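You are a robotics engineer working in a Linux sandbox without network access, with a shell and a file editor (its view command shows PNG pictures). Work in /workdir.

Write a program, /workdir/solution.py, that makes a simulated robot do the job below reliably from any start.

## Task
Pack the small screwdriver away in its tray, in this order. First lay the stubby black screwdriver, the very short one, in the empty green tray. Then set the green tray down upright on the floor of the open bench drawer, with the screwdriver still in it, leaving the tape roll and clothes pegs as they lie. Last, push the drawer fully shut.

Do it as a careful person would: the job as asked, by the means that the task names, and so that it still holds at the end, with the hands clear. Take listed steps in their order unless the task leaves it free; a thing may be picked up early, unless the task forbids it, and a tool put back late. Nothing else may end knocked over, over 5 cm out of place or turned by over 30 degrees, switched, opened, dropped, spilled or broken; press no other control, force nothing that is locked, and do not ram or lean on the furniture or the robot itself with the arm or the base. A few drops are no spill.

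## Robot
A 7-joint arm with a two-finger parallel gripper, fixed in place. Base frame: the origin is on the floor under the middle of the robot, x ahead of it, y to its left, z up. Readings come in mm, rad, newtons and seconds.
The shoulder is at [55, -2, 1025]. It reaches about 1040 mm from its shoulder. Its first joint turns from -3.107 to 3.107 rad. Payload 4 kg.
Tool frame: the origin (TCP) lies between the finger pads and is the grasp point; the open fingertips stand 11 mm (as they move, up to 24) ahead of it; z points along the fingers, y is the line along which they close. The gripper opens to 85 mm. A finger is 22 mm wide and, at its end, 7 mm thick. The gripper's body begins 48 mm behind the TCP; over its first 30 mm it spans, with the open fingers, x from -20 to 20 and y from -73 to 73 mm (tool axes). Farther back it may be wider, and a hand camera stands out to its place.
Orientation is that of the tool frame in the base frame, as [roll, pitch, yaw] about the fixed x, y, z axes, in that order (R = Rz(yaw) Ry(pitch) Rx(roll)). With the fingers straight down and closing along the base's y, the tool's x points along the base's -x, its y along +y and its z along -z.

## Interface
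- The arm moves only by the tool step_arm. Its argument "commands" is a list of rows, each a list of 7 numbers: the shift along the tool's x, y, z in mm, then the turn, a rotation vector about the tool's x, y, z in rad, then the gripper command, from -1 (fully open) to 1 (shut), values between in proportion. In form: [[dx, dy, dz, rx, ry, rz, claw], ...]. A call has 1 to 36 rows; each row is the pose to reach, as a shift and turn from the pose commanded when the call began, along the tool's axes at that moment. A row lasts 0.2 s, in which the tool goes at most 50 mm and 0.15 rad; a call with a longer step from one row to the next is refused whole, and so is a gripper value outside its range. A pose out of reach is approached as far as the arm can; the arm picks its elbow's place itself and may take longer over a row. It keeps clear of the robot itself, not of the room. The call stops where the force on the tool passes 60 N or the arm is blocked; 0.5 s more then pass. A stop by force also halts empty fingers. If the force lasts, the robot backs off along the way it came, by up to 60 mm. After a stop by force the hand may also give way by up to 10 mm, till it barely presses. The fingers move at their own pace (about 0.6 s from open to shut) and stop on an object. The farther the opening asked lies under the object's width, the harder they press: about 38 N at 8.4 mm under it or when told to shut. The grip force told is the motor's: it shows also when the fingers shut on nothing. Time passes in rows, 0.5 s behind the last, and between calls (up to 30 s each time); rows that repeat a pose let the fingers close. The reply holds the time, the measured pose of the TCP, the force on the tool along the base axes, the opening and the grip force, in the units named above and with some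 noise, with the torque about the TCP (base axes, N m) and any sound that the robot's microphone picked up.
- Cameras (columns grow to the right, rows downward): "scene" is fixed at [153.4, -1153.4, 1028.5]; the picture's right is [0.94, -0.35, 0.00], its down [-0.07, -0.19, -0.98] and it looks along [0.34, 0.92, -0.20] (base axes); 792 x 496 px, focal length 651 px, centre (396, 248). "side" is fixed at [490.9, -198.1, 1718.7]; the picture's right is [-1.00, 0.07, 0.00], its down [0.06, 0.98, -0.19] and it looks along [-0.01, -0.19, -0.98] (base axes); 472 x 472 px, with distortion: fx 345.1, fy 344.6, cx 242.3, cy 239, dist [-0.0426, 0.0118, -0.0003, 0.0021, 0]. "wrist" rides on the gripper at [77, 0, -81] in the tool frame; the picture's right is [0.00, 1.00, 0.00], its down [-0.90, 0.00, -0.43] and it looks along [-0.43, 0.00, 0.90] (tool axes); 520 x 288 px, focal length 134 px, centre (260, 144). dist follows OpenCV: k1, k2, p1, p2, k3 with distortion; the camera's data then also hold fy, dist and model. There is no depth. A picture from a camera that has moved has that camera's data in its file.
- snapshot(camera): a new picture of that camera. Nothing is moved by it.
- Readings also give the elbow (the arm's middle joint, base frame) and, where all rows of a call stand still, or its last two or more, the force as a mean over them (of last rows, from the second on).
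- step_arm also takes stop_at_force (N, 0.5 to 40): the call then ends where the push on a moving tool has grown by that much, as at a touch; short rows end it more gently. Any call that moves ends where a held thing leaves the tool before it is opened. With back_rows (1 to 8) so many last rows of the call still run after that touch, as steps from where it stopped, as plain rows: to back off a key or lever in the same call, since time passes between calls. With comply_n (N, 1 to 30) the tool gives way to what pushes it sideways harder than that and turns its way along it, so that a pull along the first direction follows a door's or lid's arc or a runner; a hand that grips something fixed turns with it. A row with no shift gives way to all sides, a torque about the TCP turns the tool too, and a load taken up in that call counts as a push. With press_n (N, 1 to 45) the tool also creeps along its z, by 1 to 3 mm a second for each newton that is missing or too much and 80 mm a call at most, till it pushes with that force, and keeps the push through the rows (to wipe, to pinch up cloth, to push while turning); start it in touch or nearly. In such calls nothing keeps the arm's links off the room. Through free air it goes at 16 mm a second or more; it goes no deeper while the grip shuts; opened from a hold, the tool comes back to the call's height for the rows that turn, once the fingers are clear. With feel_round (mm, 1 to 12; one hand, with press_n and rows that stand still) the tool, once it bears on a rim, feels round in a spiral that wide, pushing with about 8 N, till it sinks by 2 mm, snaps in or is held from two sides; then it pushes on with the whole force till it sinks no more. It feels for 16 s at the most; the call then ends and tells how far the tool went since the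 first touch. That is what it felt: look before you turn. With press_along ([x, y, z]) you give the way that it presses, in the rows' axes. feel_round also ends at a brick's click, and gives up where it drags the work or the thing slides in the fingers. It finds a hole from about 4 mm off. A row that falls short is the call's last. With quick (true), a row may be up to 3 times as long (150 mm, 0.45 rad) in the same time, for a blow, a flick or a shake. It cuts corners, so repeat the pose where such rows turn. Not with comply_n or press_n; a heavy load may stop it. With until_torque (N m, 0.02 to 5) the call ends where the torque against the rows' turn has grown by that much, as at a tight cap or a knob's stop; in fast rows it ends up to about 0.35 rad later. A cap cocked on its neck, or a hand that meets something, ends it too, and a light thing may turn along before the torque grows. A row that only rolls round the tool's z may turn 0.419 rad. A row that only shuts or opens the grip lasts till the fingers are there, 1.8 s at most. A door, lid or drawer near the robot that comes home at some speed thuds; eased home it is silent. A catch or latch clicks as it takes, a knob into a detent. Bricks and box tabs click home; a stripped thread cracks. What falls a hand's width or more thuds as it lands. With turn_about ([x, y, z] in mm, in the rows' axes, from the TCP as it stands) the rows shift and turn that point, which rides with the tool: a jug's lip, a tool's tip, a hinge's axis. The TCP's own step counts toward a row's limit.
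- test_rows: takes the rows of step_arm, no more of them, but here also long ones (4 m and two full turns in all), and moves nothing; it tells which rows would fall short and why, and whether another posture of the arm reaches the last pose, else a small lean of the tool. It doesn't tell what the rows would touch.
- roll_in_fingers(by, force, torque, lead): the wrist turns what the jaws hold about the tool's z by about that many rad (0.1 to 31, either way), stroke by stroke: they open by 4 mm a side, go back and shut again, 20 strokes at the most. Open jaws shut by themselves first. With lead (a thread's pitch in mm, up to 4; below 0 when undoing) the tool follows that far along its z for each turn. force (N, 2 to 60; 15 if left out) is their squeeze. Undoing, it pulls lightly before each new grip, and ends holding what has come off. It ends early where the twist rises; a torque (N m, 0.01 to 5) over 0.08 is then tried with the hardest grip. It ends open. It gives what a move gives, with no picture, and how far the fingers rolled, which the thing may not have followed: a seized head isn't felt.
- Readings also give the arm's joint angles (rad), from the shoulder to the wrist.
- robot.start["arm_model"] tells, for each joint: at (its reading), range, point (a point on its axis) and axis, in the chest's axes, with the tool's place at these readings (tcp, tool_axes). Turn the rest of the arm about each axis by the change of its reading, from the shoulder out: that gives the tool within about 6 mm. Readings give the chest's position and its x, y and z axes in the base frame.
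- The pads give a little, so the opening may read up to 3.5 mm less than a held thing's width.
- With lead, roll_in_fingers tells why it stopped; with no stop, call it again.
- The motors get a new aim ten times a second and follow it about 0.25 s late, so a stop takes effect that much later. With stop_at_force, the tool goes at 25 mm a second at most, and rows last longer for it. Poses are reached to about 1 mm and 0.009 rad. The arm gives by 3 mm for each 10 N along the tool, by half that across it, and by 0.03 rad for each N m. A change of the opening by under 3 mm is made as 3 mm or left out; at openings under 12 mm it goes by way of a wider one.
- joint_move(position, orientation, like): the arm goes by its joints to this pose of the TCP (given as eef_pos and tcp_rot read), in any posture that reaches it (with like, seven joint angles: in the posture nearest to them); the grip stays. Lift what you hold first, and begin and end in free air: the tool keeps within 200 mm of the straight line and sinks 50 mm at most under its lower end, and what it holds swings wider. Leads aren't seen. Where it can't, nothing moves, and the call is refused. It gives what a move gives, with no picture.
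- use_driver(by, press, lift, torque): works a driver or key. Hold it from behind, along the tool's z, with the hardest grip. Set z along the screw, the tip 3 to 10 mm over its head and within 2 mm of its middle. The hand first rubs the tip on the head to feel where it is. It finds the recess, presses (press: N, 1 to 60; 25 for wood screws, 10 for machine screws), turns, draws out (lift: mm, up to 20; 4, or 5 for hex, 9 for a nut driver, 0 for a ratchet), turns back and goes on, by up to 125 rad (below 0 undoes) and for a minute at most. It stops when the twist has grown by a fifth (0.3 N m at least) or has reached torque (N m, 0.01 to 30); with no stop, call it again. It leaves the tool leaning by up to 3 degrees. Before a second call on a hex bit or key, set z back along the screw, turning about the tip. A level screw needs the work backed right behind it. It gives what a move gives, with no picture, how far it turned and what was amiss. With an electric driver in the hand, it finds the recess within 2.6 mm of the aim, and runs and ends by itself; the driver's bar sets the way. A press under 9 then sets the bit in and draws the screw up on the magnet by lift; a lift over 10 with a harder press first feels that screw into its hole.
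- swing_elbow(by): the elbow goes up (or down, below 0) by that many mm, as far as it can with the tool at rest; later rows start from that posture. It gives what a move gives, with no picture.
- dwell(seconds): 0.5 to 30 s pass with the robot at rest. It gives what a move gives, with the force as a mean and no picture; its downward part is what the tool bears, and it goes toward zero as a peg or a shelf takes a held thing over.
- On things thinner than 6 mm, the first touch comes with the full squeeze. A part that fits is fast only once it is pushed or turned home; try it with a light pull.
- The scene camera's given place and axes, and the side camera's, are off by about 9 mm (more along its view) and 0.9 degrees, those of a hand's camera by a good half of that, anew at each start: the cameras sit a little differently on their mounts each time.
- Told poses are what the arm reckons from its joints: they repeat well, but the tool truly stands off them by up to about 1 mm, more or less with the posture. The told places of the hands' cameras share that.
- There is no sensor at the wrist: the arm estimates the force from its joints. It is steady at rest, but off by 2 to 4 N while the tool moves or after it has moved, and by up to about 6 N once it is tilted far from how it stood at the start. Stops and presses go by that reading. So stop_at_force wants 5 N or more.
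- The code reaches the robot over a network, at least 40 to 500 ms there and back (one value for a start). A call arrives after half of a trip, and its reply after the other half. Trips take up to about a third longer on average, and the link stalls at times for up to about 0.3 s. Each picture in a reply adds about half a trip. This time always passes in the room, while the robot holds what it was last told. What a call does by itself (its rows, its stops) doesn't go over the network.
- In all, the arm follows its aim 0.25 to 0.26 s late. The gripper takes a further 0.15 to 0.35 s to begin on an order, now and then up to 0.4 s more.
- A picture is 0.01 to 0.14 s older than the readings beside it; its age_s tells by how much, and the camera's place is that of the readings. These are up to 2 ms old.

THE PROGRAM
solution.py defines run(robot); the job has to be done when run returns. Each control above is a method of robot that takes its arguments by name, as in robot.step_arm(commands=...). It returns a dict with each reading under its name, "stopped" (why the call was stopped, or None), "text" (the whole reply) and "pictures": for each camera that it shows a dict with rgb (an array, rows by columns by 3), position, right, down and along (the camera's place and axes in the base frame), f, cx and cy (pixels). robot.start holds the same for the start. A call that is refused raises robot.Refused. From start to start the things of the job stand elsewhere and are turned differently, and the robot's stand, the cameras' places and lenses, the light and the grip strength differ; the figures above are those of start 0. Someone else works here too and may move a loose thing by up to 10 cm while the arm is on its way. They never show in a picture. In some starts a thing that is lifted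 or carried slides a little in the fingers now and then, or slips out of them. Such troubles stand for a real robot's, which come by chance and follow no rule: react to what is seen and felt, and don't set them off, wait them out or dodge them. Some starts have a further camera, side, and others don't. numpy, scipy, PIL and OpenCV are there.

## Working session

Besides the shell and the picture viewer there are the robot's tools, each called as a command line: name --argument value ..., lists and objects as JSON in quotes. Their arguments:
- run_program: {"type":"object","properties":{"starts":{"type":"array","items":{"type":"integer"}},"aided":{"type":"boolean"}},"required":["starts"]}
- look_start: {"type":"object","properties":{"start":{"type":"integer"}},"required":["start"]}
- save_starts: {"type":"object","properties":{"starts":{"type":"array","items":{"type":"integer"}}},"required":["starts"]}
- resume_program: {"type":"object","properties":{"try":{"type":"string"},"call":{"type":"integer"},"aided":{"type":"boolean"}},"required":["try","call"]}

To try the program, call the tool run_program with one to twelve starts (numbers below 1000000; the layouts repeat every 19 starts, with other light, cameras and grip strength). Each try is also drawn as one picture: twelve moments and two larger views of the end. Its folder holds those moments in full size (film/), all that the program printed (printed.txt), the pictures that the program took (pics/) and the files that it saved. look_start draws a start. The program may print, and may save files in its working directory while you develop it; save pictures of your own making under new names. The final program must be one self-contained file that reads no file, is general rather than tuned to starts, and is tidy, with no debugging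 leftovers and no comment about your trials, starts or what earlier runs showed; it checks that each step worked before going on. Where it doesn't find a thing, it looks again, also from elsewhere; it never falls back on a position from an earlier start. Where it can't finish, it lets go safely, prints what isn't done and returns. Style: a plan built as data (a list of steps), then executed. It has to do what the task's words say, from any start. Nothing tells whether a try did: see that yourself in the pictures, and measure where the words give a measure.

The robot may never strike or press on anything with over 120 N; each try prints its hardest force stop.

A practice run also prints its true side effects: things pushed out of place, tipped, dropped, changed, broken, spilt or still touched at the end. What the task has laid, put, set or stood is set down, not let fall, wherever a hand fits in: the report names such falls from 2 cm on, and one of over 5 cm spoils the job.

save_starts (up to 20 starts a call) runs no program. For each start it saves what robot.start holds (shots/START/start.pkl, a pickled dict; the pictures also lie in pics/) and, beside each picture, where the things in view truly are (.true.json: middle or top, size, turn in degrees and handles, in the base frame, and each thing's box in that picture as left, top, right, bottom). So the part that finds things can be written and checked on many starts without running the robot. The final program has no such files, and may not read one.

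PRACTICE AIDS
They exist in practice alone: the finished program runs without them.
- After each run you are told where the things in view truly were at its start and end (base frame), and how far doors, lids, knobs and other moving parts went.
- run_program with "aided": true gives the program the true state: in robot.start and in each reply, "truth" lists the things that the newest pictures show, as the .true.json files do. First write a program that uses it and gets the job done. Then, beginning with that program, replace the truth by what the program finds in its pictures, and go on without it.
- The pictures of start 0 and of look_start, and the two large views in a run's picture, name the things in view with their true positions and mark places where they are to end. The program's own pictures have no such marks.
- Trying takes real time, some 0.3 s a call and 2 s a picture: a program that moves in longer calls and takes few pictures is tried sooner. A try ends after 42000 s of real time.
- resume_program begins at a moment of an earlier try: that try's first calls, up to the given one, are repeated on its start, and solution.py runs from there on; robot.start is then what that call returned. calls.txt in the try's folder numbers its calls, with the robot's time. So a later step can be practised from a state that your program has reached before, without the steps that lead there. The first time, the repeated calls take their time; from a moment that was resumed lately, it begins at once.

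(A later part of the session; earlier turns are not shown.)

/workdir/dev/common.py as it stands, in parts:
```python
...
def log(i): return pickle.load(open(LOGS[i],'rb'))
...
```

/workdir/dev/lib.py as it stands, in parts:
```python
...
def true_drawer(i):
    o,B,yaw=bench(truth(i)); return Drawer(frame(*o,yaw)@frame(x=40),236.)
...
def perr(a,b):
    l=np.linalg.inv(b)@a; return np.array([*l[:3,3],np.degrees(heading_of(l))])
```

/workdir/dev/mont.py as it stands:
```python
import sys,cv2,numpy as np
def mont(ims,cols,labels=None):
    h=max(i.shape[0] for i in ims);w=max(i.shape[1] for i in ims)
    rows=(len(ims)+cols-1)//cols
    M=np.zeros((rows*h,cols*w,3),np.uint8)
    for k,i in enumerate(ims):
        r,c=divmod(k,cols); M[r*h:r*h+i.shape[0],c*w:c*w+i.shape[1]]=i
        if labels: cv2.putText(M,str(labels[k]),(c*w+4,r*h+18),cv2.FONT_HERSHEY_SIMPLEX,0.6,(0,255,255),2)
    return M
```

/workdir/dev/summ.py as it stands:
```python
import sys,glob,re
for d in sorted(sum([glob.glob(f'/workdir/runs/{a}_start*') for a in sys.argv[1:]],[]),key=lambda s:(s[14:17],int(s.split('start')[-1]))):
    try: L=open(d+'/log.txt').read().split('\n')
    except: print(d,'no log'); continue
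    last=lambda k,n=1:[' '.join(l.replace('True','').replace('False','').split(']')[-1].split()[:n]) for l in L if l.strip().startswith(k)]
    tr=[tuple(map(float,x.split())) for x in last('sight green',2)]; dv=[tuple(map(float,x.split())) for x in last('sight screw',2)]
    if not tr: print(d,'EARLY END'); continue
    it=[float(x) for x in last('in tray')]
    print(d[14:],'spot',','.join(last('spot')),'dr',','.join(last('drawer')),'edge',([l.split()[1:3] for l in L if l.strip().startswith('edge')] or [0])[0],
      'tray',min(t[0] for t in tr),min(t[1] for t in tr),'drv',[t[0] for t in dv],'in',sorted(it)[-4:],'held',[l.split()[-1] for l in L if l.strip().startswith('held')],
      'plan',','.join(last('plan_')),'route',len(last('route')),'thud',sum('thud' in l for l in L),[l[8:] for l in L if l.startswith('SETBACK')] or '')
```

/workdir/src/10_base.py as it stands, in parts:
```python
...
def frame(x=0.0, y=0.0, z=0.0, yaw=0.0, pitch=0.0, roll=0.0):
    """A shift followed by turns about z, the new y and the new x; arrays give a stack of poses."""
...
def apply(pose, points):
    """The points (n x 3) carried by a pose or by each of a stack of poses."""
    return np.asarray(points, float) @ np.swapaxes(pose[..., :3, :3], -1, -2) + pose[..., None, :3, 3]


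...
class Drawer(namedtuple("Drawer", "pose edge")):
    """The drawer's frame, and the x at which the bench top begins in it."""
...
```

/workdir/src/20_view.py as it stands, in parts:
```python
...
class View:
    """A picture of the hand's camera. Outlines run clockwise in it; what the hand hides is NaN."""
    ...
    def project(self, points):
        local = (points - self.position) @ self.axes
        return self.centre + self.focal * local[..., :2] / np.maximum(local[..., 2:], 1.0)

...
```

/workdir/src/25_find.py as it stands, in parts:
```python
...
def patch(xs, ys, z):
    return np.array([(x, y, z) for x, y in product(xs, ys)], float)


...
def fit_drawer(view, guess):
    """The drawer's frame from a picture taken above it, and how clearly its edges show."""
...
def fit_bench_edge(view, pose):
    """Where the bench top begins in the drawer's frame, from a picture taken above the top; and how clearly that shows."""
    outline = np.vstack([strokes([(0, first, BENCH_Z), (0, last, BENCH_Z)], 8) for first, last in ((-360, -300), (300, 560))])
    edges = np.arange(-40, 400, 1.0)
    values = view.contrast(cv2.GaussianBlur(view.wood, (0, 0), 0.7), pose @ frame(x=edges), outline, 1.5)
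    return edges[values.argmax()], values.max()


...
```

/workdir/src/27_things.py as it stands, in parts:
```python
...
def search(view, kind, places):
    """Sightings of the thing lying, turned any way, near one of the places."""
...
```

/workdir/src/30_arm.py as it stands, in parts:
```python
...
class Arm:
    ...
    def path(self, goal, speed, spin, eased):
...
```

run_program --starts '[1020,1054,13,1055,22,1047]'

```text
start 1020: the program ran to its end; ended at 119 s after 49 calls; force stops 0; side effects: none; picture: runs/016_start1020/film.png
truly, at the start (base frame, mm): stubby screwdriver middle [150.0, 653.0, 765.0], turned 0.0 degrees; the green parts tray top [282.0, 623.0, 753.0], turned 47.0 degrees; green parts tray middle [282.0, 623.0, 762.0], turned 47.0 degrees; the right bench drawer top [371.0, 490.0, 600.0], turned 0.0 degrees; right bench drawer middle [371.0, 485.0, 623.0], slid to 250.0 (shut 0.0, open 330.0)
truly, at the end (base frame, mm): stubby screwdriver middle [553.0, 691.0, 619.0], turned 1.0 degrees; green parts tray middle [552.0, 691.0, 612.0], turned 90.0 degrees; right bench drawer middle [371.0, 735.0, 623.0], slid to -0.0 (shut 0.0, open 330.0); jaw of the blue spare peg middle [352.0, 670.0, 615.0], turned to -0.0 degrees (shut 0.0, open 22.0); clothes peg middle [347.0, 670.0, 601.0], turned 0.0 degrees; jaw of the red spare peg middle [362.0, 720.0, 615.0], turned to -0.0 degrees (shut 0.0, open 22.0); clothes peg middle [358.0, 720.0, 601.0], turned 10.0 degrees; jaw of the yellow spare peg middle [372.0, 771.0, 615.0], turned to -0.0 degrees (shut 0.0, open 22.0); clothes peg middle [368.0, 769.0, 601.0], turned 20.0 degrees; masking tape middle [200.0, 720.0, 612.0], turned 0.0 degrees
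truly, parts that move: right bench drawer slides from 0 (shut) to 330 (open) mm: 250 at the start, -0 to 250 on the way, -0 at the end; jaw of the blue spare peg turns from 0 (shut) to 22 (open) degrees: -0 at the start, -0 to -0 on the way, -0 at the end; jaw of the red spare peg turns from 0 (shut) to 22 (open) degrees: -0 at the start, -0 to -0 on the way, -0 at the end; jaw of the yellow spare peg turns from 0 (shut) to 22 (open) degrees: -0 at the start, -0 to -0 on the way, -0 at the end
Done: the screwdriver is in the tray, the tray is in the drawer and the drawer is shut.

start 1054: the program ran to its end; ended at 118 s after 49 calls; force stops 0; side effects: none; picture: runs/016_start1054/film.png
truly, at the start (base frame, mm): stubby screwdriver middle [150.0, 653.0, 765.0], turned 0.0 degrees; the green parts tray top [166.0, 820.0, 753.0], turned 129.0 degrees; green parts tray middle [166.0, 820.0, 762.0], turned 129.0 degrees; the right bench drawer top [371.0, 490.0, 600.0], turned 0.0 degrees; right bench drawer middle [371.0, 485.0, 623.0], slid to 250.0 (shut 0.0, open 330.0)
truly, at the end (base frame, mm): stubby screwdriver middle [524.0, 689.0, 619.0], turned -60.0 degrees; green parts tray middle [524.0, 689.0, 612.0], turned 30.0 degrees; right bench drawer middle [371.0, 735.0, 623.0], slid to -0.0 (shut 0.0, open 330.0); jaw of the blue spare peg middle [352.0, 670.0, 615.0], turned to -0.0 degrees (shut 0.0, open 22.0); clothes peg middle [347.0, 670.0, 601.0], turned 0.0 degrees; jaw of the red spare peg middle [362.0, 720.0, 615.0], turned to -0.0 degrees (shut 0.0, open 22.0); clothes peg middle [358.0, 720.0, 601.0], turned 10.0 degrees; jaw of the yellow spare peg middle [372.0, 771.0, 615.0], turned to -0.0 degrees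 (shut 0.0, open 22.0); clothes peg middle [368.0, 769.0, 601.0], turned 20.0 degrees; masking tape middle [200.0, 720.0, 612.0], turned 0.0 degrees
truly, parts that move: right bench drawer slides from 0 (shut) to 330 (open) mm: 250 at the start, -0 to 250 on the way, -0 at the end; jaw of the blue spare peg turns from 0 (shut) to 22 (open) degrees: -0 at the start, -0 to -0 on the way, -0 at the end; jaw of the red spare peg turns from 0 (shut) to 22 (open) degrees: -0 at the start, -0 to -0 on the way, -0 at the end; jaw of the yellow spare peg turns from 0 (shut) to 22 (open) degrees: -0 at the start, -0 to -0 on the way, -0 at the end; left bench drawer slides from 0 (shut) to 330 (open) mm: 0 at the start, 0 to 0 on the way, 0 at the end; left front armrest thread slides from 0 (shut) to 0 (open) mm: -0 at the start, -0 to -0 on the way, -0 at the end; driver bit turns from 0 (shut) to 360 (open) degrees: 0 at the start, 0 to 0 on the way, 0 at the end
Done: the screwdriver is in the tray, the tray is in the drawer and the drawer is shut.

start 13: the program ran to its end; ended at 132 s after 50 calls; force stops 0; side effects: none; picture: runs/016_start13/film.png
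truly, at the start (base frame, mm): stubby screwdriver middle [150.0, 653.0, 765.0], turned 0.0 degrees; the green parts tray top [282.0, 623.0, 753.0], turned 47.0 degrees; green parts tray middle [282.0, 623.0, 762.0], turned 47.0 degrees; the right bench drawer top [371.0, 490.0, 600.0], turned 0.0 degrees; right bench drawer middle [371.0, 485.0, 623.0], slid to 250.0 (shut 0.0, open 330.0)
truly, at the end (base frame, mm): stubby screwdriver middle [493.0, 691.0, 619.0], turned 1.0 degrees; green parts tray middle [495.0, 689.0, 612.0], turned 91.0 degrees; right bench drawer middle [371.0, 735.0, 623.0], slid to -0.0 (shut 0.0, open 330.0); jaw of the blue spare peg middle [352.0, 670.0, 615.0], turned to -0.0 degrees (shut 0.0, open 22.0); clothes peg middle [347.0, 670.0, 601.0], turned 0.0 degrees; jaw of the red spare peg middle [362.0, 720.0, 615.0], turned to -0.0 degrees (shut 0.0, open 22.0); clothes peg middle [358.0, 720.0, 601.0], turned 10.0 degrees; jaw of the yellow spare peg middle [372.0, 771.0, 615.0], turned to -0.0 degrees (shut 0.0, open 22.0); clothes peg middle [368.0, 769.0, 601.0], turned 20.0 degrees; masking tape middle [200.0, 720.0, 612.0], turned 0.0 degrees
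truly, parts that move: right bench drawer slides from 0 (shut) to 330 (open) mm: 250 at the start, -0 to 250 on the way, -0 at the end; jaw of the blue spare peg turns from 0 (shut) to 22 (open) degrees: -0 at the start, -0 to -0 on the way, -0 at the end; jaw of the red spare peg turns from 0 (shut) to 22 (open) degrees: -0 at the start, -0 to -0 on the way, -0 at the end; jaw of the yellow spare peg turns from 0 (shut) to 22 (open) degrees: -0 at the start, -0 to -0 on the way, -0 at the end; left bench drawer slides from 0 (shut) to 330 (open) mm: 0 at the start, 0 to 0 on the way, 0 at the end
Done: the screwdriver is in the tray, the tray is in the drawer and the drawer is shut.

start 1055: the program ran to its end; ended at 302 s after 96 calls; force stops 0; side effects: none; picture: runs/016_start1055/film.png
truly, at the start (base frame, mm): stubby screwdriver middle [638.0, 355.0, 765.0], turned -45.0 degrees; the green parts tray top [704.0, 231.0, 753.0], turned 63.0 degrees; green parts tray middle [704.0, 231.0, 762.0], turned 63.0 degrees; the right bench drawer top [680.0, 84.0, 600.0], turned -45.0 degrees; right bench drawer middle [676.0, 80.0, 623.0], slid to 250.0 (shut 0.0, open 330.0)
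truly, at the end (base frame, mm): stubby screwdriver middle [969.0, 157.0, 619.0], turned -131.0 degrees; green parts tray middle [965.0, 154.0, 612.0], turned -42.0 degrees; right bench drawer middle [853.0, 257.0, 623.0], slid to -0.0 (shut 0.0, open 330.0); jaw of the blue spare peg middle [794.0, 225.0, 615.0], turned to -0.0 degrees (shut 0.0, open 22.0); clothes peg middle [791.0, 229.0, 601.0], turned -45.0 degrees; jaw of the red spare peg middle [837.0, 254.0, 615.0], turned to -0.0 degrees (shut 0.0, open 22.0); clothes peg middle [833.0, 257.0, 601.0], turned -35.0 degrees; jaw of the yellow spare peg middle [879.0, 283.0, 615.0], turned to -0.0 degrees (shut 0.0, open 22.0); clothes peg middle [875.0, 284.0, 601.0], turned -25.0 degrees
truly, parts that move: right bench drawer slides from 0 (shut) to 330 (open) mm: 250 at the start, -0 to 250 on the way, -0 at the end; jaw of the blue spare peg turns from 0 (shut) to 22 (open) degrees: -0 at the start, -0 to -0 on the way, -0 at the end; jaw of the red spare peg turns from 0 (shut) to 22 (open) degrees: -0 at the start, -0 to -0 on the way, -0 at the end; jaw of the yellow spare peg turns from 0 (shut) to 22 (open) degrees: -0 at the start, -0 to -0 on the way, -0 at the end; left bench drawer slides from 0 (shut) to 330 (open) mm: 0 at the start, 0 to 0 on the way, 0 at the end
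Not done: push the drawer shut.

start 22: the program ran to its end; ended at 133 s after 51 calls; force stops 0; side effects: none; picture: runs/016_start22/film.png
truly, at the start (base frame, mm): stubby screwdriver middle [673.0, 391.0, 765.0], turned -45.0 degrees; the green parts tray top [846.0, 242.0, 753.0], turned 128.0 degrees; green parts tray middle [846.0, 242.0, 762.0], turned 128.0 degrees; the right bench drawer top [715.0, 120.0, 600.0], turned -45.0 degrees; right bench drawer middle [711.0, 116.0, 623.0], slid to 250.0 (shut 0.0, open 330.0); jaw of the blue spare peg middle [652.0, 84.0, 615.0], turned to -0.0 degrees (shut 0.0, open 22.0); clothes peg middle [649.0, 87.0, 601.0], turned -45.0 degrees; jaw of the red spare peg middle [695.0, 112.0, 615.0], turned to -0.0 degrees (shut 0.0, open 22.0); clothes peg middle [691.0, 115.0, 601.0], turned -35.0 degrees
truly, at the end (base frame, mm): stubby screwdriver middle [945.0, 172.0, 619.0], turned 105.0 degrees; green parts tray middle [944.0, 171.0, 612.0], turned 15.0 degrees; right bench drawer middle [888.0, 293.0, 623.0], slid to -0.0 (shut 0.0, open 330.0); jaw of the blue spare peg middle [829.0, 261.0, 615.0], turned to -0.0 degrees (shut 0.0, open 22.0); jaw of the red spare peg middle [871.0, 289.0, 615.0], turned to -0.0 degrees (shut 0.0, open 22.0); jaw of the yellow spare peg middle [914.0, 318.0, 615.0], turned to -0.0 degrees (shut 0.0, open 22.0); clothes peg middle [910.0, 320.0, 601.0], turned -25.0 degrees; masking tape middle [756.0, 403.0, 612.0], turned -45.0 degrees
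truly, parts that move: right bench drawer slides from 0 (shut) to 330 (open) mm: 250 at the start, -0 to 250 on the way, -0 at the end; jaw of the blue spare peg turns from 0 (shut) to 22 (open) degrees: -0 at the start, -0 to -0 on the way, -0 at the end; jaw of the red spare peg turns from 0 (shut) to 22 (open) degrees: -0 at the start, -0 to -0 on the way, -0 at the end; jaw of the yellow spare peg turns from 0 (shut) to 22 (open) degrees: -0 at the start, -0 to -0 on the way, -0 at the end
Done: the screwdriver is in the tray, the tray is in the drawer and the drawer is shut.

start 1047: the program ran to its end; ended at 129 s after 50 calls; force stops 0; side effects: none; picture: runs/016_start1047/film.png
truly, at the start (base frame, mm): stubby screwdriver middle [638.0, 426.0, 765.0], turned -45.0 degrees; the green parts tray top [771.0, 329.0, 753.0], turned 165.0 degrees; green parts tray middle [771.0, 329.0, 762.0], turned 165.0 degrees; the right bench drawer top [680.0, 155.0, 600.0], turned -45.0 degrees; right bench drawer middle [676.0, 151.0, 623.0], slid to 250.0 (shut 0.0, open 330.0)
truly, at the end (base frame, mm): stubby screwdriver middle [906.0, 210.0, 619.0], turned -45.0 degrees; green parts tray middle [906.0, 209.0, 612.0], turned -135.0 degrees; right bench drawer middle [852.0, 328.0, 623.0], slid to -0.0 (shut 0.0, open 330.0); jaw of the blue spare peg middle [793.0, 296.0, 615.0], turned to -0.0 degrees (shut 0.0, open 22.0); clothes peg middle [790.0, 299.0, 601.0], turned -45.0 degrees; jaw of the red spare peg middle [836.0, 324.0, 615.0], turned to -0.0 degrees (shut 0.0, open 22.0); jaw of the yellow spare peg middle [878.0, 353.0, 615.0], turned to -0.0 degrees (shut 0.0, open 22.0); masking tape middle [721.0, 439.0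, 612.0], turned -45.0 degrees
truly, parts that move: right bench drawer slides from 0 (shut) to 330 (open) mm: 250 at the start, -0 to 250 on the way, -0 at the end; jaw of the blue spare peg turns from 0 (shut) to 22 (open) degrees: -0 at the start, -0 to -0 on the way, -0 at the end; jaw of the red spare peg turns from 0 (shut) to 22 (open) degrees: -0 at the start, -0 to -0 on the way, -0 at the end; jaw of the yellow spare peg turns from 0 (shut) to 22 (open) degrees: -0 at the start, -0 to -0 on the way, -0 at the end; left bench drawer slides from 0 (shut) to 330 (open) mm: 0 at the start, 0 to 0 on the way, 0 at the end; left front armrest thread slides from 0 (shut) to 0 (open) mm: -0 at the start, -0 to -0 on the way, -0 at the end
Done: the screwdriver is in the tray, the tray is in the drawer and the drawer is shut.
```

```bash
cd /workdir && sed -n '/STEP push/,$p' runs/016_start1055/log.txt | cut -c1-260 | head -50; grep -E 'drawer \[|edge|mount|spot' runs/016_start1055/log.txt; python3 dev/summ.py 016
```

```text
STEP push the drawer shut cpu 12.3
   plan_push [ 631.9 -139.6  662.    48.1] 0.62
     t87.5 n13 at [ 616.  -158.8  811.7] err [ 0.8 -0.6 -0.3] F [1.5, -1.5, 1.5] w 0.0 q [-1.2  1.3 -1.   1.6  0.2  0.6  1.4]   
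     t94.1 n30 at [ 615.  -158.2  661.9] err [-0.2  0.  -0.1] F [1.0, 0.1, 1.8] w 0.0 q [-1.2  1.6 -1.   1.5  0.3  0.5  1.6] {'stop_at_force': 8.0}  
     t101.8 n36 at [735.3 -37.2 662.2] err [  1.2 -11.4   0.2] F [-2.1, -12.3, 0.5] w 0.0 q [-0.8  1.6 -0.9  1.3  0.2  0.3  1.4] {'stop_at_force': 40}  
     t106.6 n19 at [785.5  32.7 662.2] err [-11.5 -11.4   0.2] F [-28.9, -27.7, 9.1] w 0.0 q [-0.6  1.6 -0.9  1.2  0.2  0.3  1.3] {'stop_at_force': 40}  ['heard: thud']
     t110.0 n36 at [785.8  32.3 661.8] err [-14.3 -16.2  -0.3] F [-2.6, -3.0, 2.4] w 0.0 q [-0.6  1.6 -0.9  1.2  0.2  0.3  1.3] {'stop_at_force': 15} stopped in row 14: the force on the tool changed by as much as was asked; t 
     t114.0 n36 at [786.2  32.  661. ] err [-23.5 -26.6  -0.9] F [-1.7, -2.8, 1.9] w 0.0 q [-0.6  1.6 -0.9  1.2  0.2  0.3  1.3] {'stop_at_force': 30} stopped in row 17: the force on the tool changed by as much as was asked; t 
     t117.0 n29 at [786.1  32.  661.2] err [-37.6 -41.9  -0.8] F [-3.3, -3.0, 2.3] w 0.0 q [-0.6  1.6 -0.9  1.2  0.2  0.3  1.3] {'stop_at_force': 40} stopped in row 12: the force on the tool changed by as much as was asked; t 
     t119.1 n8 at [719.2 -41.6 660.9] err [-0.1  0.8 -1.1] F [1.9, -2.0, 1.5] w 0.0 q [-0.9  1.6 -1.   1.4  0.2  0.3  1.4]   
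     t122.1 n12 at [719.  -41.2 815.4] err [-0.2  0.4  0.4] F [0.6, -1.3, 0.5] w 0.0 q [-0.9  1.3 -1.   1.5  0.2  0.4  1.3]   
STEP push the drawer shut cpu 12.4
   plan_push [ 631.9 -139.6  662.    48.1] 0.62
     t123.9 n6 at [ 615.  -158.   812.7] err [-0.2  0.2  0.7] F [1.4, -1.9, 1.6] w 0.0 q [-1.2  1.3 -1.1  1.6  0.2  0.6  1.4]   
     t130.7 n31 at [ 615.9 -157.5  661.1] err [ 0.7  0.7 -0.9] F [1.8, -0.4, 2.1] w 0.0 q [-1.2  1.6 -1.   1.5  0.3  0.5  1.6] {'stop_at_force': 8.0}  
     t138.4 n36 at [734.4 -25.5 662.7] err [-0.  0.  1.] F [0.8, -2.2, 2.2] w 0.0 q [-0.8  1.6 -1.   1.3  0.2  0.3  1.4] {'stop_at_force': 40}  
     t142.8 n19 at [785.6  32.6 662.1] err [-11.4 -11.5   0.1] F [-26.6, -16.5, 9.0] w 0.0 q [-0.6  1.6 -0.9  1.2  0.2  0.3  1.3] {'stop_at_force': 40}  
     t146.2 n36 at [786.5  31.6 662.3] err [-13.7 -16.8   0.2] F [-2.6, -2.7, 3.0] w 0.0 q [-0.6  1.6 -0.9  1.2  0.2  0.3  1.3] {'stop_at_force': 15} stopped in row 14: the force on the tool changed by as much as was asked; t 
     t150.2 n36 at [785.5  32.8 662.8] err [-24.5 -25.5   0.7] F [-3.2, -3.5, 2.5] w 0.0 q [-0.7  1.6 -0.9  1.2  0.2  0.3  1.3] {'stop_at_force': 30} stopped in row 17: the force on the tool changed by as much as was asked; t 
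     t153.1 n29 at [785.7  32.4 662.5] err [-38.  -41.5   0.5] F [-2.6, -5.0, 1.6] w 0.0 q [-0.7  1.6 -0.9  1.2  0.2  0.3  1.3] {'stop_at_force': 40} stopped in row 12: the force on the tool changed by as much as was asked; t 
     t155.3 n8 at [719.1 -41.5 662.2] err [-0.2  0.9  0.2] F [0.1, -0.9, 0.6] w 0.0 q [-0.9  1.6 -1.   1.4  0.3  0.3  1.4]   
     t158.2 n12 at [719.4 -41.4 815.1] err [0.3 0.1 0.1] F [0.6, -1.3, 1.1] w 0.0 q [-0.9  1.3 -1.   1.5  0.2  0.4  1.2]   
STEP push the drawer shut cpu 12.6
   plan_push [ 631.9 -139.6  662.    48.1] 0.62
     t160.0 n6 at [ 615.4 -157.9  811.5] err [ 0.2  0.3 -0.5] F [1.0, -0.7, 1.9] w 0.0 q [-1.2  1.3 -1.1  1.6  0.2  0.6  1.4]   
     t166.6 n30 at [ 614.8 -157.6  661.5] err [-0.4  0.6 -0.5] F [0.6, -2.0, 2.0] w 0.0 q [-1.2  1.6 -1.   1.5  0.3  0.5  1.6] {'stop_at_force': 8.0}  
     t174.3 n36 at [734.3 -26.4 662.3] err [ 0.3 -0.8  0.5] F [1.1, -2.7, 1.0] w 0.0 q [-0.8  1.6 -1.   1.3  0.3  0.3  1.4] {'stop_at_force': 40}  
     t178.7 n19 at [786.3  32.2 662.1] err [-10.7 -11.9   0.1] F [-29.2, -17.9, 8.6] w 0.0 q [-0.6  1.6 -0.9  1.2  0.2  0.3  1.3] {'stop_at_force': 40}  
     t182.0 n36 at [786.2  32.1 662.6] err [-14.4 -16.1   0.5] F [-3.0, -3.6, 1.8] w 0.0 q [-0.6  1.6 -0.9  1.2  0.2  0.3  1.3] {'stop_at_force': 15} stopped in row 14: the force on the tool changed by as much as was asked; t 
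     t185.8 n36 at [786.3  31.9 662.3] err [-23.6 -26.6   0.1] F [-4.0, -3.9, 1.9] w 0.0 q [-0.7  1.6 -0.9  1.2  0.2  0.3  1.3] {'stop_at_force': 30} stopped in row 16: the force on the tool changed by as much as was asked; t 
     t188.8 n29 at [785.9  32.2 663.2] err [-37.8 -41.7   1.2] F [-4.4, -4.5, 2.4] w 0.0 q [-0.7  1.6 -1.   1.2  0.2  0.3  1.3] {'stop_at_force': 40} stopped in row 12: the force on the tool changed by as much as was asked; t 
     t190.9 n8 at [719.  -41.7 662.6] err [-0.3  0.7  0.6] F [0.9, -0.9, 1.2] w 0.0 q [-0.9  1.6 -1.   1.4  0.3  0.3  1.4]   
     t193.9 n12 at [719.4 -41.5 814.9] err [ 0.4  0.2 -0.1] F [0.6, -1.6, 1.0] w 0.0 q [-0.9  1.3 -1.   1.5  0.2  0.4  1.2]   
STEP push the drawer shut cpu 12.7
   plan_push [ 631.9 -139.6  662.    48.1] 0.62
     t195.7 n6 at [ 614.8 -158.5  810.9] err [-0.4 -0.3 -1.1] F [1.5, -2.0, 0.8] w 0.0 q [-1.3  1.3 -1.1  1.6  0.2  0.6  1.4]   
     t202.2 n30 at [ 615.5 -158.5  662.3] err [ 0.3 -0.3  0.3] F [0.9, -2.0, 1.9] w 0.0 q [-1.2  1.6 -1.   1.5  0.3  0.5  1.5] {'stop_at_force': 8.0}  
     t210.0 n36 at [734.7 -25.4 662.2] err [0.4 0.5 0.1] F [0.4, -1.9, 0.3] w 0.0 q [-0.8  1.6 -1.   1.3  0.3  0.3  1.4] {'stop_at_force': 40}  
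     t214.4 n19 at [785.1  33.4 661.4] err [-11.9 -10.7  -0.6] F [-27.2, -18.2, 9.4] w 0.0 q [-0.6  1.6 -0.9  1.2  0.2  0.3  1.3] {'stop_at_force': 40}  
     t217.7 n36 at [785.9  32.3 661.2] err [-14.  -16.6  -0.4] F [-2.6, -4.8, 3.0] w 0.0 q [-0.7  1.6 -0.9  1.2  0.2  0.4  1.3] {'stop_at_force': 15} stopped in row 14: the force on the tool changed by as much as was asked; t 
     t221.6 n36 at [786.5  32.  660.1] err [-23.3 -26.6  -1.6] F [-2.3, -5.2, 2.9] w 0.0 q [-0.7  1.6 -0.9  1.2  0.2  0.3  1.3] {'stop_at_force': 30} stopped in row 17: the force on the tool changed by as much as was asked; t 
     t224.6 n29 at [786.3  32.1 660. ] err [-37.4 -41.8  -2. ] F [-2.8, -4.5, 2.3] w 0.0 q [-0.7  1.6 -1.   1.2  0.2  0.3  1.3] {'stop_at_force': 40} stopped in row 12: the force on the tool changed by as much as was asked; t 
     t226.8 n8 at [719.  -41.9 661.2] err [-0.4  0.3 -0.8] F [0.8, -1.5, 1.6] w 0.0 q [-0.9  1.6 -1.   1.4  0.3  0.3  1.4]   
     t229.7 n12 at [719.2 -41.6 815.2] err [0.2 0.3 0.2] F [1.4, -1.5, 0.1] w 0.0 q [-0.9  1.3 -1.   1.5  0.2  0.4  1.2]   
STEP push the drawer shut cpu 12.8
   plan_push [ 631.9 -139.6  662.    48.1] 0.62
     t231.5 n6 at [ 615.9 -158.2  811.9] err [ 0.7  0.  -0.1] F [1.4, -1.8, 1.1] w 0.0 q [-1.3  1.3 -1.1  1.6  0.2  0.6  1.4]   
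     t238.1 n30 at [ 614.8 -158.3  661.3] err [-0.4 -0.1 -0.7] F [1.7, -2.4, 1.3] w 0.0 q [-1.2  1.6 -1.   1.5  0.3  0.5  1.5] {'stop_at_force': 8.0}  
     t245.8 n36 at [733.8 -25.8 661.9] err [-0.2 -0.   0.1] F [0.4, -2.4, 1.4] w 0.0 q [-0.8  1.6 -1.   1.3  0.3  0.3  1.4] {'stop_at_force': 40}  
     t250.2 n19 at [785.8  32.7 662.2] err [-11.2 -11.4   0.2] F [-27.1, -18.2, 9.1] w 0.0 q [-0.7  1.6 -0.9  1.2  0.2  0.3  1.3] {'stop_at_force': 40}  
   spot 2 [566.2 -49.1   0.   53.8] 0.81
   spot 1 [557.5 -43.6   0.   49.5] 0.86
   mount [  3.1  -4.3 -11.5]
   drawer [561.9 -42.5   0.   48.1] 0.38
   edge 248.0 0.34 cam [ 279.    63.7 1100.4]
016_start13 spot 0.70,0.76 dr 0.48 edge ['235.0', '0.56'] tray 0.99 0.67 drv [0.9, 0.72, 0.69] in [0.23, 0.24, 0.69, 0.74] held ['2.7', '3.5'] plan 0.00,0.63,0.62 route 0 thud 0 
016_start22 spot 0.76,0.82 dr 0.50 edge ['236.0', '0.55'] tray 0.98 0.61 drv [0.92, 0.78, 0.78] in [0.11, 0.19, 0.64, 0.84] held ['1.9', '8.3'] plan 3.42,3.56,0.62 route 0 thud 1 
016_start1020 spot 0.69,0.83 dr 0.55 edge ['236.0', '0.61'] tray 0.99 0.66 drv [0.87, 0.7, 0.69] in [0.2, 0.22, 0.73, 0.81] held ['7.4', '6.0'] plan 0.00,0.71,0.62 route 0 thud 0 
016_start1047 spot 0.86,0.85 dr 0.62 edge ['237.0', '0.70'] tray 0.99 0.53 drv [0.88, 0.76, 0.7] in [0.2, 0.26, 0.76, 0.8] held ['1.9', '2.3'] plan 0.29,1.45,0.62 route 0 thud 0 
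016_start1054 spot 0.82,0.87 dr 0.62 edge ['235.0', '0.65'] tray 0.99 0.55 drv [0.9, 0.76, 0.75] in [0.28, 0.29, 0.73, 0.82] held ['0.6', '16.3'] plan 0.98,1.80,0.62 route 0 thud 0 
016_start1055 spot 0.81,0.86 dr 0.38 edge ['248.0', '0.34'] tray 0.99 0.67 drv [0.86, 0.76, 0.71] in [0.25, 0.32, 0.77, 0.84] held ['3.5', '4.9'] plan 0.00,0.30,0.62,0.62,0.62,0.62,0.62,0.62 route 0 thud 1 
```

```bash
cd /workdir && cat dev/lib.py; cat dev/t_mount.py | head -60; cat > dev/show1.py <<'E'
import sys,pickle; sys.path.insert(0,'/workdir'); sys.path.insert(0,'/workdir/dev')
from lib import *
d=sys.argv[1]; idx=[int(x) for x in sys.argv[2:]]
L=pickle.load(open(f'/workdir/runs/{d}/log.pkl','rb'))
rows=[]
for i in idx:
    e=L[i]; v=View(e['pic'],e['pose'],e['width'],e['err'],e['tint'],e['load'])
    print(i,v.tint,e['err'])
    w=(np.nan_to_num(v.wood,nan=0.5)*255).astype(np.uint8)
    rows.append(np.hstack([e['pic']['rgb'][...,::-1],cv2.cvtColor(w,cv2.COLOR_GRAY2BGR)]))
cv2.imwrite('/workdir/dev/a.png',cv2.resize(np.vstack(rows),None,fx=1.4,fy=1.4,interpolation=cv2.INTER_CUBIC))
E
python3 dev/show1.py 016_start1055 0 1 2
```

```text
from common import *
import time
exec(''.join(open(f).read() for f in sorted(glob.glob('/workdir/src/[1-4]*.py'))))
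def hand0(s): return frame(*s['eef_pos'],*s['tcp_rot'][::-1])
def view0(i,err=np.zeros(3)):
    s=start(i); return View(s['pictures']['wrist'],hand0(s),s['width'],err,None)
def view(e,err=np.zeros(3),tint=None): return View(e['pic'],e['pose'],e['width'],err,tint)
@functools.lru_cache(None)
def mount(i): return find_mount_error([view0(i)]+[view(shots(i,t)[0]) for t in ('drawer','bench')])
def big(v,s=3,gamma=0.7): return cv2.resize((255*(v.rgb/255)**gamma).astype(np.uint8),None,fx=s,fy=s,interpolation=cv2.INTER_CUBIC)
def drawon(im,v,pose,outline,s=3,col=(255,0,0)):
    for a,b in (v.project(apply(pose,outline.reshape(-1,3))).reshape(-1,2,2)+0.5)*s-0.5:
        if abs(a).max()<1e4 and abs(b).max()<1e4: cv2.line(im,tuple(np.round(a*16).astype(int).tolist()),tuple(np.round(b*16).astype(int).tolist()),col,1,cv2.LINE_AA,4)
    return im
def true_drawer(i):
    o,B,yaw=bench(truth(i)); return Drawer(frame(*o,yaw)@frame(x=40),236.)
def true_tray(e):
    for t in e['truth']:
        if t['name']=='green parts tray': return frame(*t['centre'][:2],t['centre'][2]-12.5,np.radians(t['yaw']))
def true_driver(e):
    for t in e['truth']:
        if t['name']=='stubby screwdriver':
            d=np.array(t['centre'])-t['handles'][0]; y=np.radians(t['yaw']+90); y+=np.pi*round(wrap(np.arctan2(d[1],d[0])-y)/np.pi); return frame(*t['handles'][0],y)
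@functools.lru_cache(None)
def tint(i): return view(shots(i,'bench')[0]).tint
def cview(i,e): return view(e,mount(i),tint(i))
def perr(a,b):
    l=np.linalg.inv(b)@a; return np.array([*l[:3,3],np.degrees(heading_of(l))])
from lib import *
ims=[];lab=[]
for i in sorted(LOGS):
    t0=time.time(); m=mount(i); print(i,m,*[find_mount_error([v]) -m for v in [view0(i)]+[view(shots(i,t)[0]) for t in ('drawer','bench')]],round(time.time()-t0,2))
for i,tag in zip((1,2,3,4,5,9),('bench','driver far','driver lifted','loaded tray','tray hover','shut')):
    v=view(shots(i,tag)[0],mount(i))
    im=drawon(big(v),v,v.hand,pad_outline(v.opening))
    h=cv2.resize(v.hidden.astype(np.uint8),None,fx=3,fy=3,interpolation=0)
    im[cv2.morphologyEx(h,cv2.MORPH_GRADIENT,np.ones((2,2),np.uint8))>0]=(0,255,0)
    ims.append(im[375:,390:1170]); lab.append(tag)
save(ims,2,lab)
0 (np.float32(0.22136664), np.float32(0.37213922)) [0. 0. 0.]
1 (np.float32(0.21698666), np.float32(0.3562045)) [0. 0. 0.]
2 (np.float32(0.21818614), np.float32(0.35776734)) [  3.1  -4.3 -11.5]
```

View /workdir/dev/a.png

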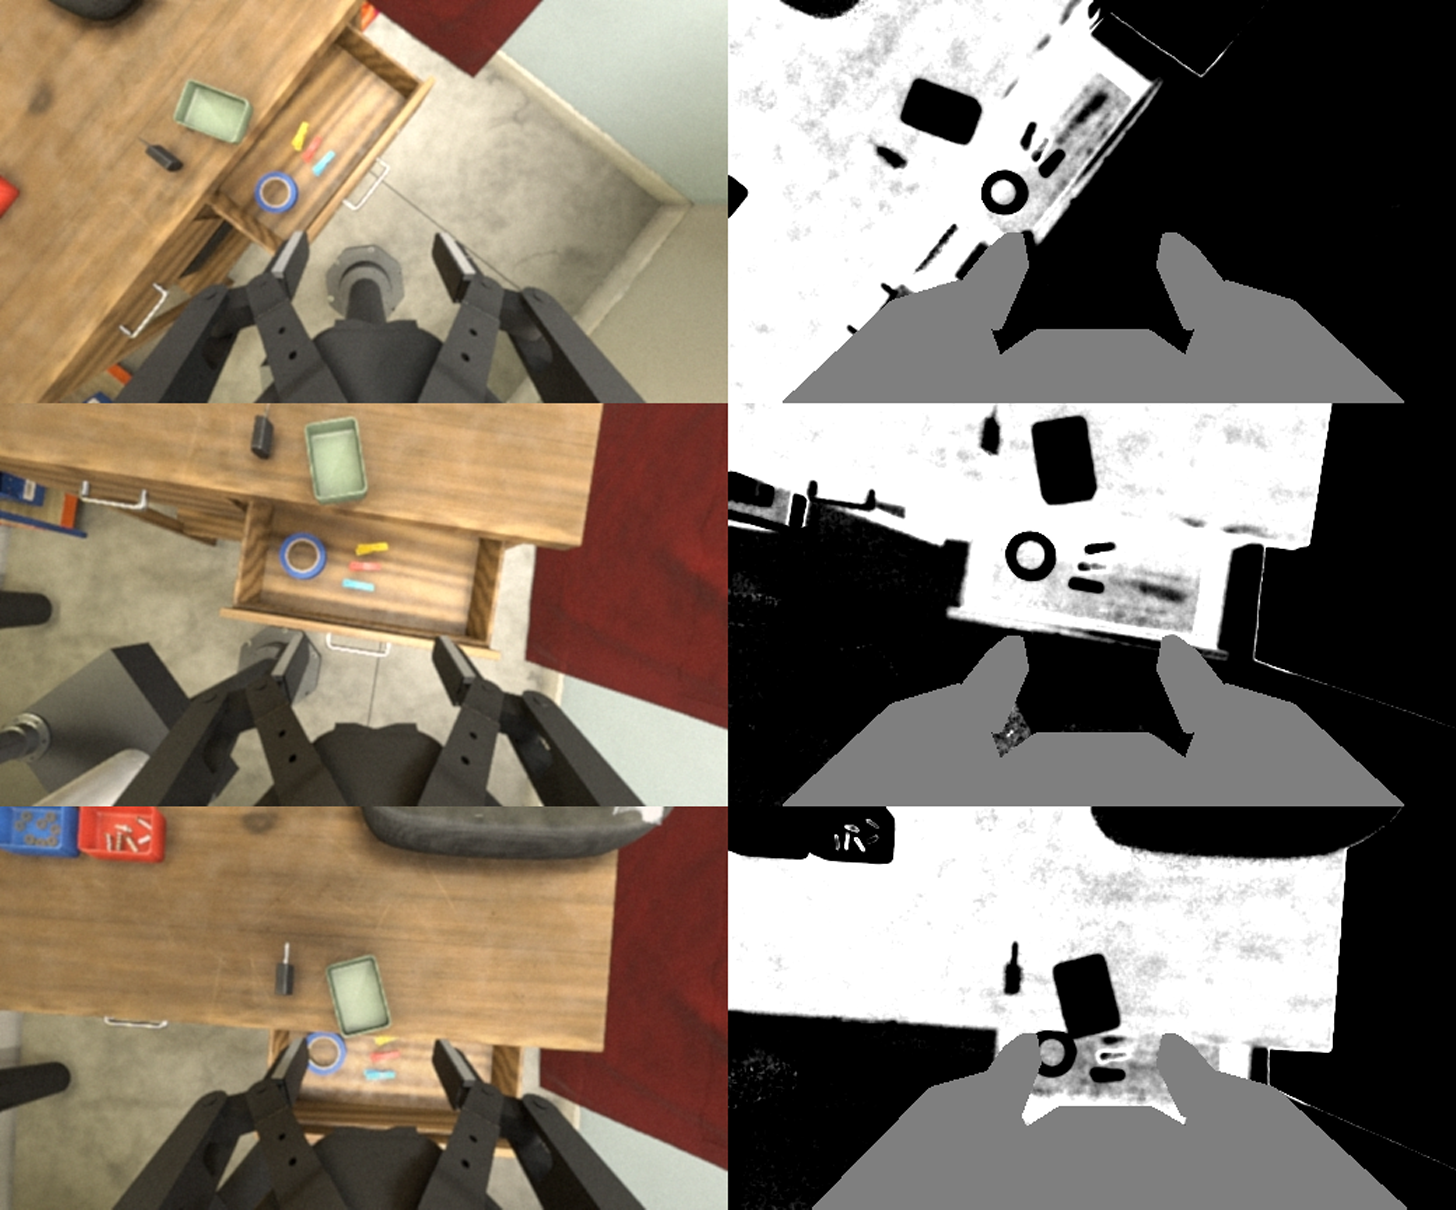

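```bash
cd /workdir && cat dev/common.py | head -60; cat > dev/runset.py <<'E'
from lib import *
import re,os
def runset(pats=('00[6-9]','01[5-9]','0[2-9][0-9]')):
    out=[]
    for p in pats:
        for d in sorted(glob.glob(f'/workdir/runs/{p}_start*')):
            if not os.path.exists(d+'/log.pkl'): continue
            L=pickle.load(open(d+'/log.pkl','rb')); T=open(d+'/log.txt').read()
            m=re.search(r'LOOK (\d+)[^\n]*\n\s+edge',T)
            if not m: continue
            k=int(m.group(1)); s=int(d.split('start')[-1])
            g=re.findall(r'spot 1 \[([^\]]*)\]',T)[-1].split()
            out.append(dict(name=d[14:],s=s,L=L,k=k,T=T,guess=frame(float(g[0]),float(g[1]),0,np.radians(float(g[3])))))
    return out
def V(e,err,tint=None): return View(e['pic'],e['pose'],e['width'],err,tint,e['load'])
E
cat > dev/t_dr2.py <<'E'
from runset import *
for r in runset():
    L,k=r['L'],r['k']; err=L[k]['err']; tr=true_drawer(r['s']%19)
    vd,vb=V(L[k-1],err),V(L[k],err)
    pose,c=fit_drawer(vd,Drawer(r['guess'],236.)); edge,c2=fit_bench_edge(vb,pose)
    top=vd.rgb[tuple(np.round(vd.project(apply(tr.pose,patch([9],[-200,-100,0,100,200],715)))).astype(int).T[::-1])]
    print(r['name'],err.round(1),perr(pose,tr.pose).round(1),round(c,2),edge,round(c2,2),top[[0,-1]].astype(int).tolist(),np.round(vd.tint,2))
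E
cd dev && python3 t_dr2.py
```

```text
import pickle,json,numpy as np,cv2,sys,os
sys.path.insert(0,'/workdir/dev'); sys.path.insert(0,'/workdir')
from mont import mont
np.set_printoptions(precision=1,suppress=True,linewidth=170)
def start(i): return pickle.load(open(f'/workdir/shots/{i}/start.pkl','rb'))
def truth(i):
    seen={}
    for c in ('scene','wrist','side'):
        p=f'/workdir/shots/{i}/pics/000_{c}.true.json'
        if os.path.exists(p):
            for o in json.load(open(p))['things']: seen.setdefault(o['name'],o)
    return seen
def bench(t):
    """origin: handle of the open drawer, on the floor; u into the bench, v to the left"""
    d=t['right bench drawer']; yaw=np.radians(t['the right bench drawer']['yaw']+90)
    R=np.array([[np.cos(yaw),-np.sin(yaw),0],[np.sin(yaw),np.cos(yaw),0],[0,0,1]])
    o=np.array(d['handles'][0],float); o[2]=0
    return o,R,yaw
def proj(c,P):
    d=np.asarray(P,float)-c['position']
    z=d@c['along']; x=d@c['right']/z; y=d@c['down']/z
    if 'dist' in c:
        k1,k2,p1,p2,k3=c['dist']; r=x*x+y*y; g=1+r*(k1+r*(k2+r*k3))
        x,y=x*g+2*p1*x*y+p2*(r+2*x*x), y*g+p1*(r+2*y*y)+2*p2*x*y
    return np.stack([c['cx']+c['f']*x,c['cy']+c.get('fy',c['f'])*y],-1)
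def ray(c,px):
    px=np.asarray(px,float)
    x=(px[...,0]-c['cx'])/c['f']; y=(px[...,1]-c['cy'])/c.get('fy',c['f'])
    return x[...,None]*c['right']+y[...,None]*c['down']+c['along']
def onz(c,px,z):
    r=ray(c,px); return c['position']+r*((z-c['position'][2])/r[...,2])[...,None]
import glob,functools
LOGS={int(d.split('start')[-1]):d+'/log.pkl' for d in sorted(glob.glob('/workdir/runs/00[45]_start*'))}
@functools.lru_cache(None)
def log(i): return pickle.load(open(LOGS[i],'rb'))
def shots(i,tag,cam='wrist'): return [e for e in log(i) if e['tag']==tag and e['cam']==cam]
def save(ims,cols,labels=None,name='a'): cv2.imwrite(f'/workdir/dev/{name}.png',mont([np.ascontiguousarray(m[...,::-1]) if m.ndim==3 else np.dstack([m]*3) for m in ims],cols,labels))
006_start0 [ 5.1 -2.1 -9.2] [ 0.4 -0.1  0.   1.1] 0.59 239.0 0.53 [[237, 211, 168], [186, 157, 115]] [0.1 0.3]
006_start11 [-1.3 -6.4  2.1] [ 4.  -0.5  0.  -0.4] 0.63 234.0 0.62 [[201, 180, 142], [149, 128, 91]] [0.1 0.2]
006_start2 [0.6 3.1 5.3] [ 1.4  1.3  0.  -0.3] 0.6 233.0 0.75 [[226, 202, 153], [169, 143, 98]] [0.2 0.3]
007_start39 [-10.8  -2.   16.6] [2.9 1.3 0.  0.1] 0.51 236.0 0.51 [[214, 194, 151], [161, 138, 95]] [0.1 0.3]
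007_start41 [-2.1 -0.1 -5.8] [1.7 1.1 0.  0.4] 0.48 236.0 0.54 [[224, 208, 168], [156, 138, 98]] [0.1 0.3]
007_start42 [3.3 4.4 6.1] [-2.4 -6.   0.  -0.3] 0.53 236.0 0.55 [[207, 190, 156], [145, 123, 87]] [0.1 0.3]
007_start43 [ 3.8  3.7 -8.4] [0.4 2.1 0.  0. ] 0.53 235.0 0.56 [[226, 202, 155], [160, 133, 91]] [0.2 0.3]
007_start44 [-2.  -5.6  4.3] [ 2.   3.   0.  -0.2] 0.57 235.0 0.67 [[229, 205, 156], [182, 159, 114]] [0.1 0.3]
007_start45 [ 6.9  2.9 -9.3] [ 2.4 -4.2  0.   0.1] 0.51 236.0 0.6 [[251, 239, 200], [194, 168, 118]] [0.1 0.3]
007_start46 [ 3.7 -3.2 -2.6] [1.4 0.4 0.  0.1] 0.51 235.0 0.64 [[229, 195, 147], [153, 124, 83]] [0.2 0.3]
007_start47 [-2.3  3.2  3.3] [ 3.   3.2  0.  -0.2] 0.42 235.0 0.6 [[235, 217, 167], [200, 167, 118]] [0.2 0.3]
008_start20 [ 3.1 -1.8 -9.9] [ 1.2 -2.8  0.   0.1] 0.41 236.0 0.55 [[255, 233, 179], [210, 173, 117]] [0.2 0.3]
008_start29 [-3.9  0.5  6.3] [ 0.6 -1.   0.  -0.1] 0.58 235.0 0.47 [[240, 217, 173], [153, 132, 94]] [0.1 0.3]
008_start31 [-3.4  4.7  6.1] [ 0.3  3.4  0.  -0. ] 0.55 235.0 0.58 [[227, 195, 144], [172, 143, 95]] [0.2 0.3]
008_start32 [ 0.8 -3.4  5.6] [ 2.  -0.3  0.   0.4] 0.56 237.0 0.66 [[248, 224, 173], [181, 153, 102]] [0.1 0.3]
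008_start33 [-1.2  2.9  2.7] [ 5.  -1.8  0.   0.1] 0.55 233.0 0.51 [[205, 186, 153], [150, 130, 94]] [0.1 0.3]
009_start48 [-6.8  0.9  6.1] [-2.2  0.4  0.   0.4] 0.5 235.0 0.61 [[235, 199, 151], [175, 146, 102]] [0.2 0.3]
009_start50 [ 4.8  0.3 -5.2] [ 1.9  1.2  0.  -0.1] 0.52 235.0 0.61 [[188, 167, 129], [138, 119, 81]] [0.1 0.3]
009_start53 [-3.8 -0.5  8.8] [-1.9 -0.9  0.   0.3] 0.56 238.0 0.45 [[221, 197, 160], [172, 145, 103]] [0.2 0.3]
009_start54 [-2.4 -1.8  7.8] [-0.1 -2.5  0.   0.6] 0.52 237.0 0.7 [[247, 225, 172], [172, 149, 105]] [0.1 0.3]
009_start56 [6.3 4.2 5.9] [-0.6  3.8  0.  -0.1] 0.53 235.0 0.53 [[255, 246, 198], [187, 160, 114]] [0.1 0.3]
015_start1012 [-6.1  3.3  8.6] [ 0.7  4.1  0.  -0.2] 0.55 235.0 0.61 [[210, 184, 141], [152, 129, 88]] [0.2 0.3]
015_start1025 [ 3.3  5.8 -0.6] [-4.2  1.5  0.   0.3] 0.61 238.0 0.61 [[215, 190, 151], [151, 129, 90]] [0.2 0.3]
015_start1053 [  8.7  -3.6 -12.5] [ 3.1  1.1  0.  -0.2] 0.46 234.0 0.58 [[233, 200, 151], [166, 137, 95]] [0.2 0.3]
015_start14 [ 4.  -1.5 -7.6] [ 2.8 -7.3  0.   0.1] 0.53 234.0 0.49 [[222, 197, 158], [155, 134, 94]] [0.2 0.3]
015_start25 [-5.4  3.9  1. ] [ 0.8  4.9  0.  -0.1] 0.53 236.0 0.57 [[186, 161, 120], [150, 129, 94]] [0.2 0.3]
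015_start55 [0.3 1.7 2.3] [ 0.7 -1.2  0.   0.5] 0.54 236.0 0.69 [[251, 226, 176], [183, 157, 110]] [0.1 0.3]
016_start1020 [4.8 1.5 0.4] [2.1 0.4 0.  0.5] 0.55 236.0 0.6 [[217, 187, 142], [160, 130, 89]] [0.2 0.3]
016_start1047 [ 0.8  1.5 -4.2] [ 1.2  4.6  0.  -0. ] 0.62 237.0 0.7 [[219, 182, 131], [142, 112, 71]] [0.2 0.3]
016_start1054 [4.2 2.4 2.7] [ 1.3  2.4  0.  -0.4] 0.62 235.0 0.63 [[247, 215, 166], [182, 150, 104]] [0.2 0.3]
016_start1055 [  3.1  -4.3 -11.5] [13.2 -5.8  0.   3.1] 0.38 248.0 0.34 [[112, 94, 67], [226, 178, 120]] [0.2 0.4]
016_start13 [ 0.1 -3.4 -4.6] [-2.2  1.6  0.   0.6] 0.48 236.0 0.53 [[204, 189, 153], [160, 144, 106]] [0.1 0.2]
016_start22 [-4.9  5.2  3.1] [-0.6 -0.1  0.  -0.2] 0.5 235.0 0.55 [[255, 244, 204], [195, 172, 129]] [0.1 0.2]
```

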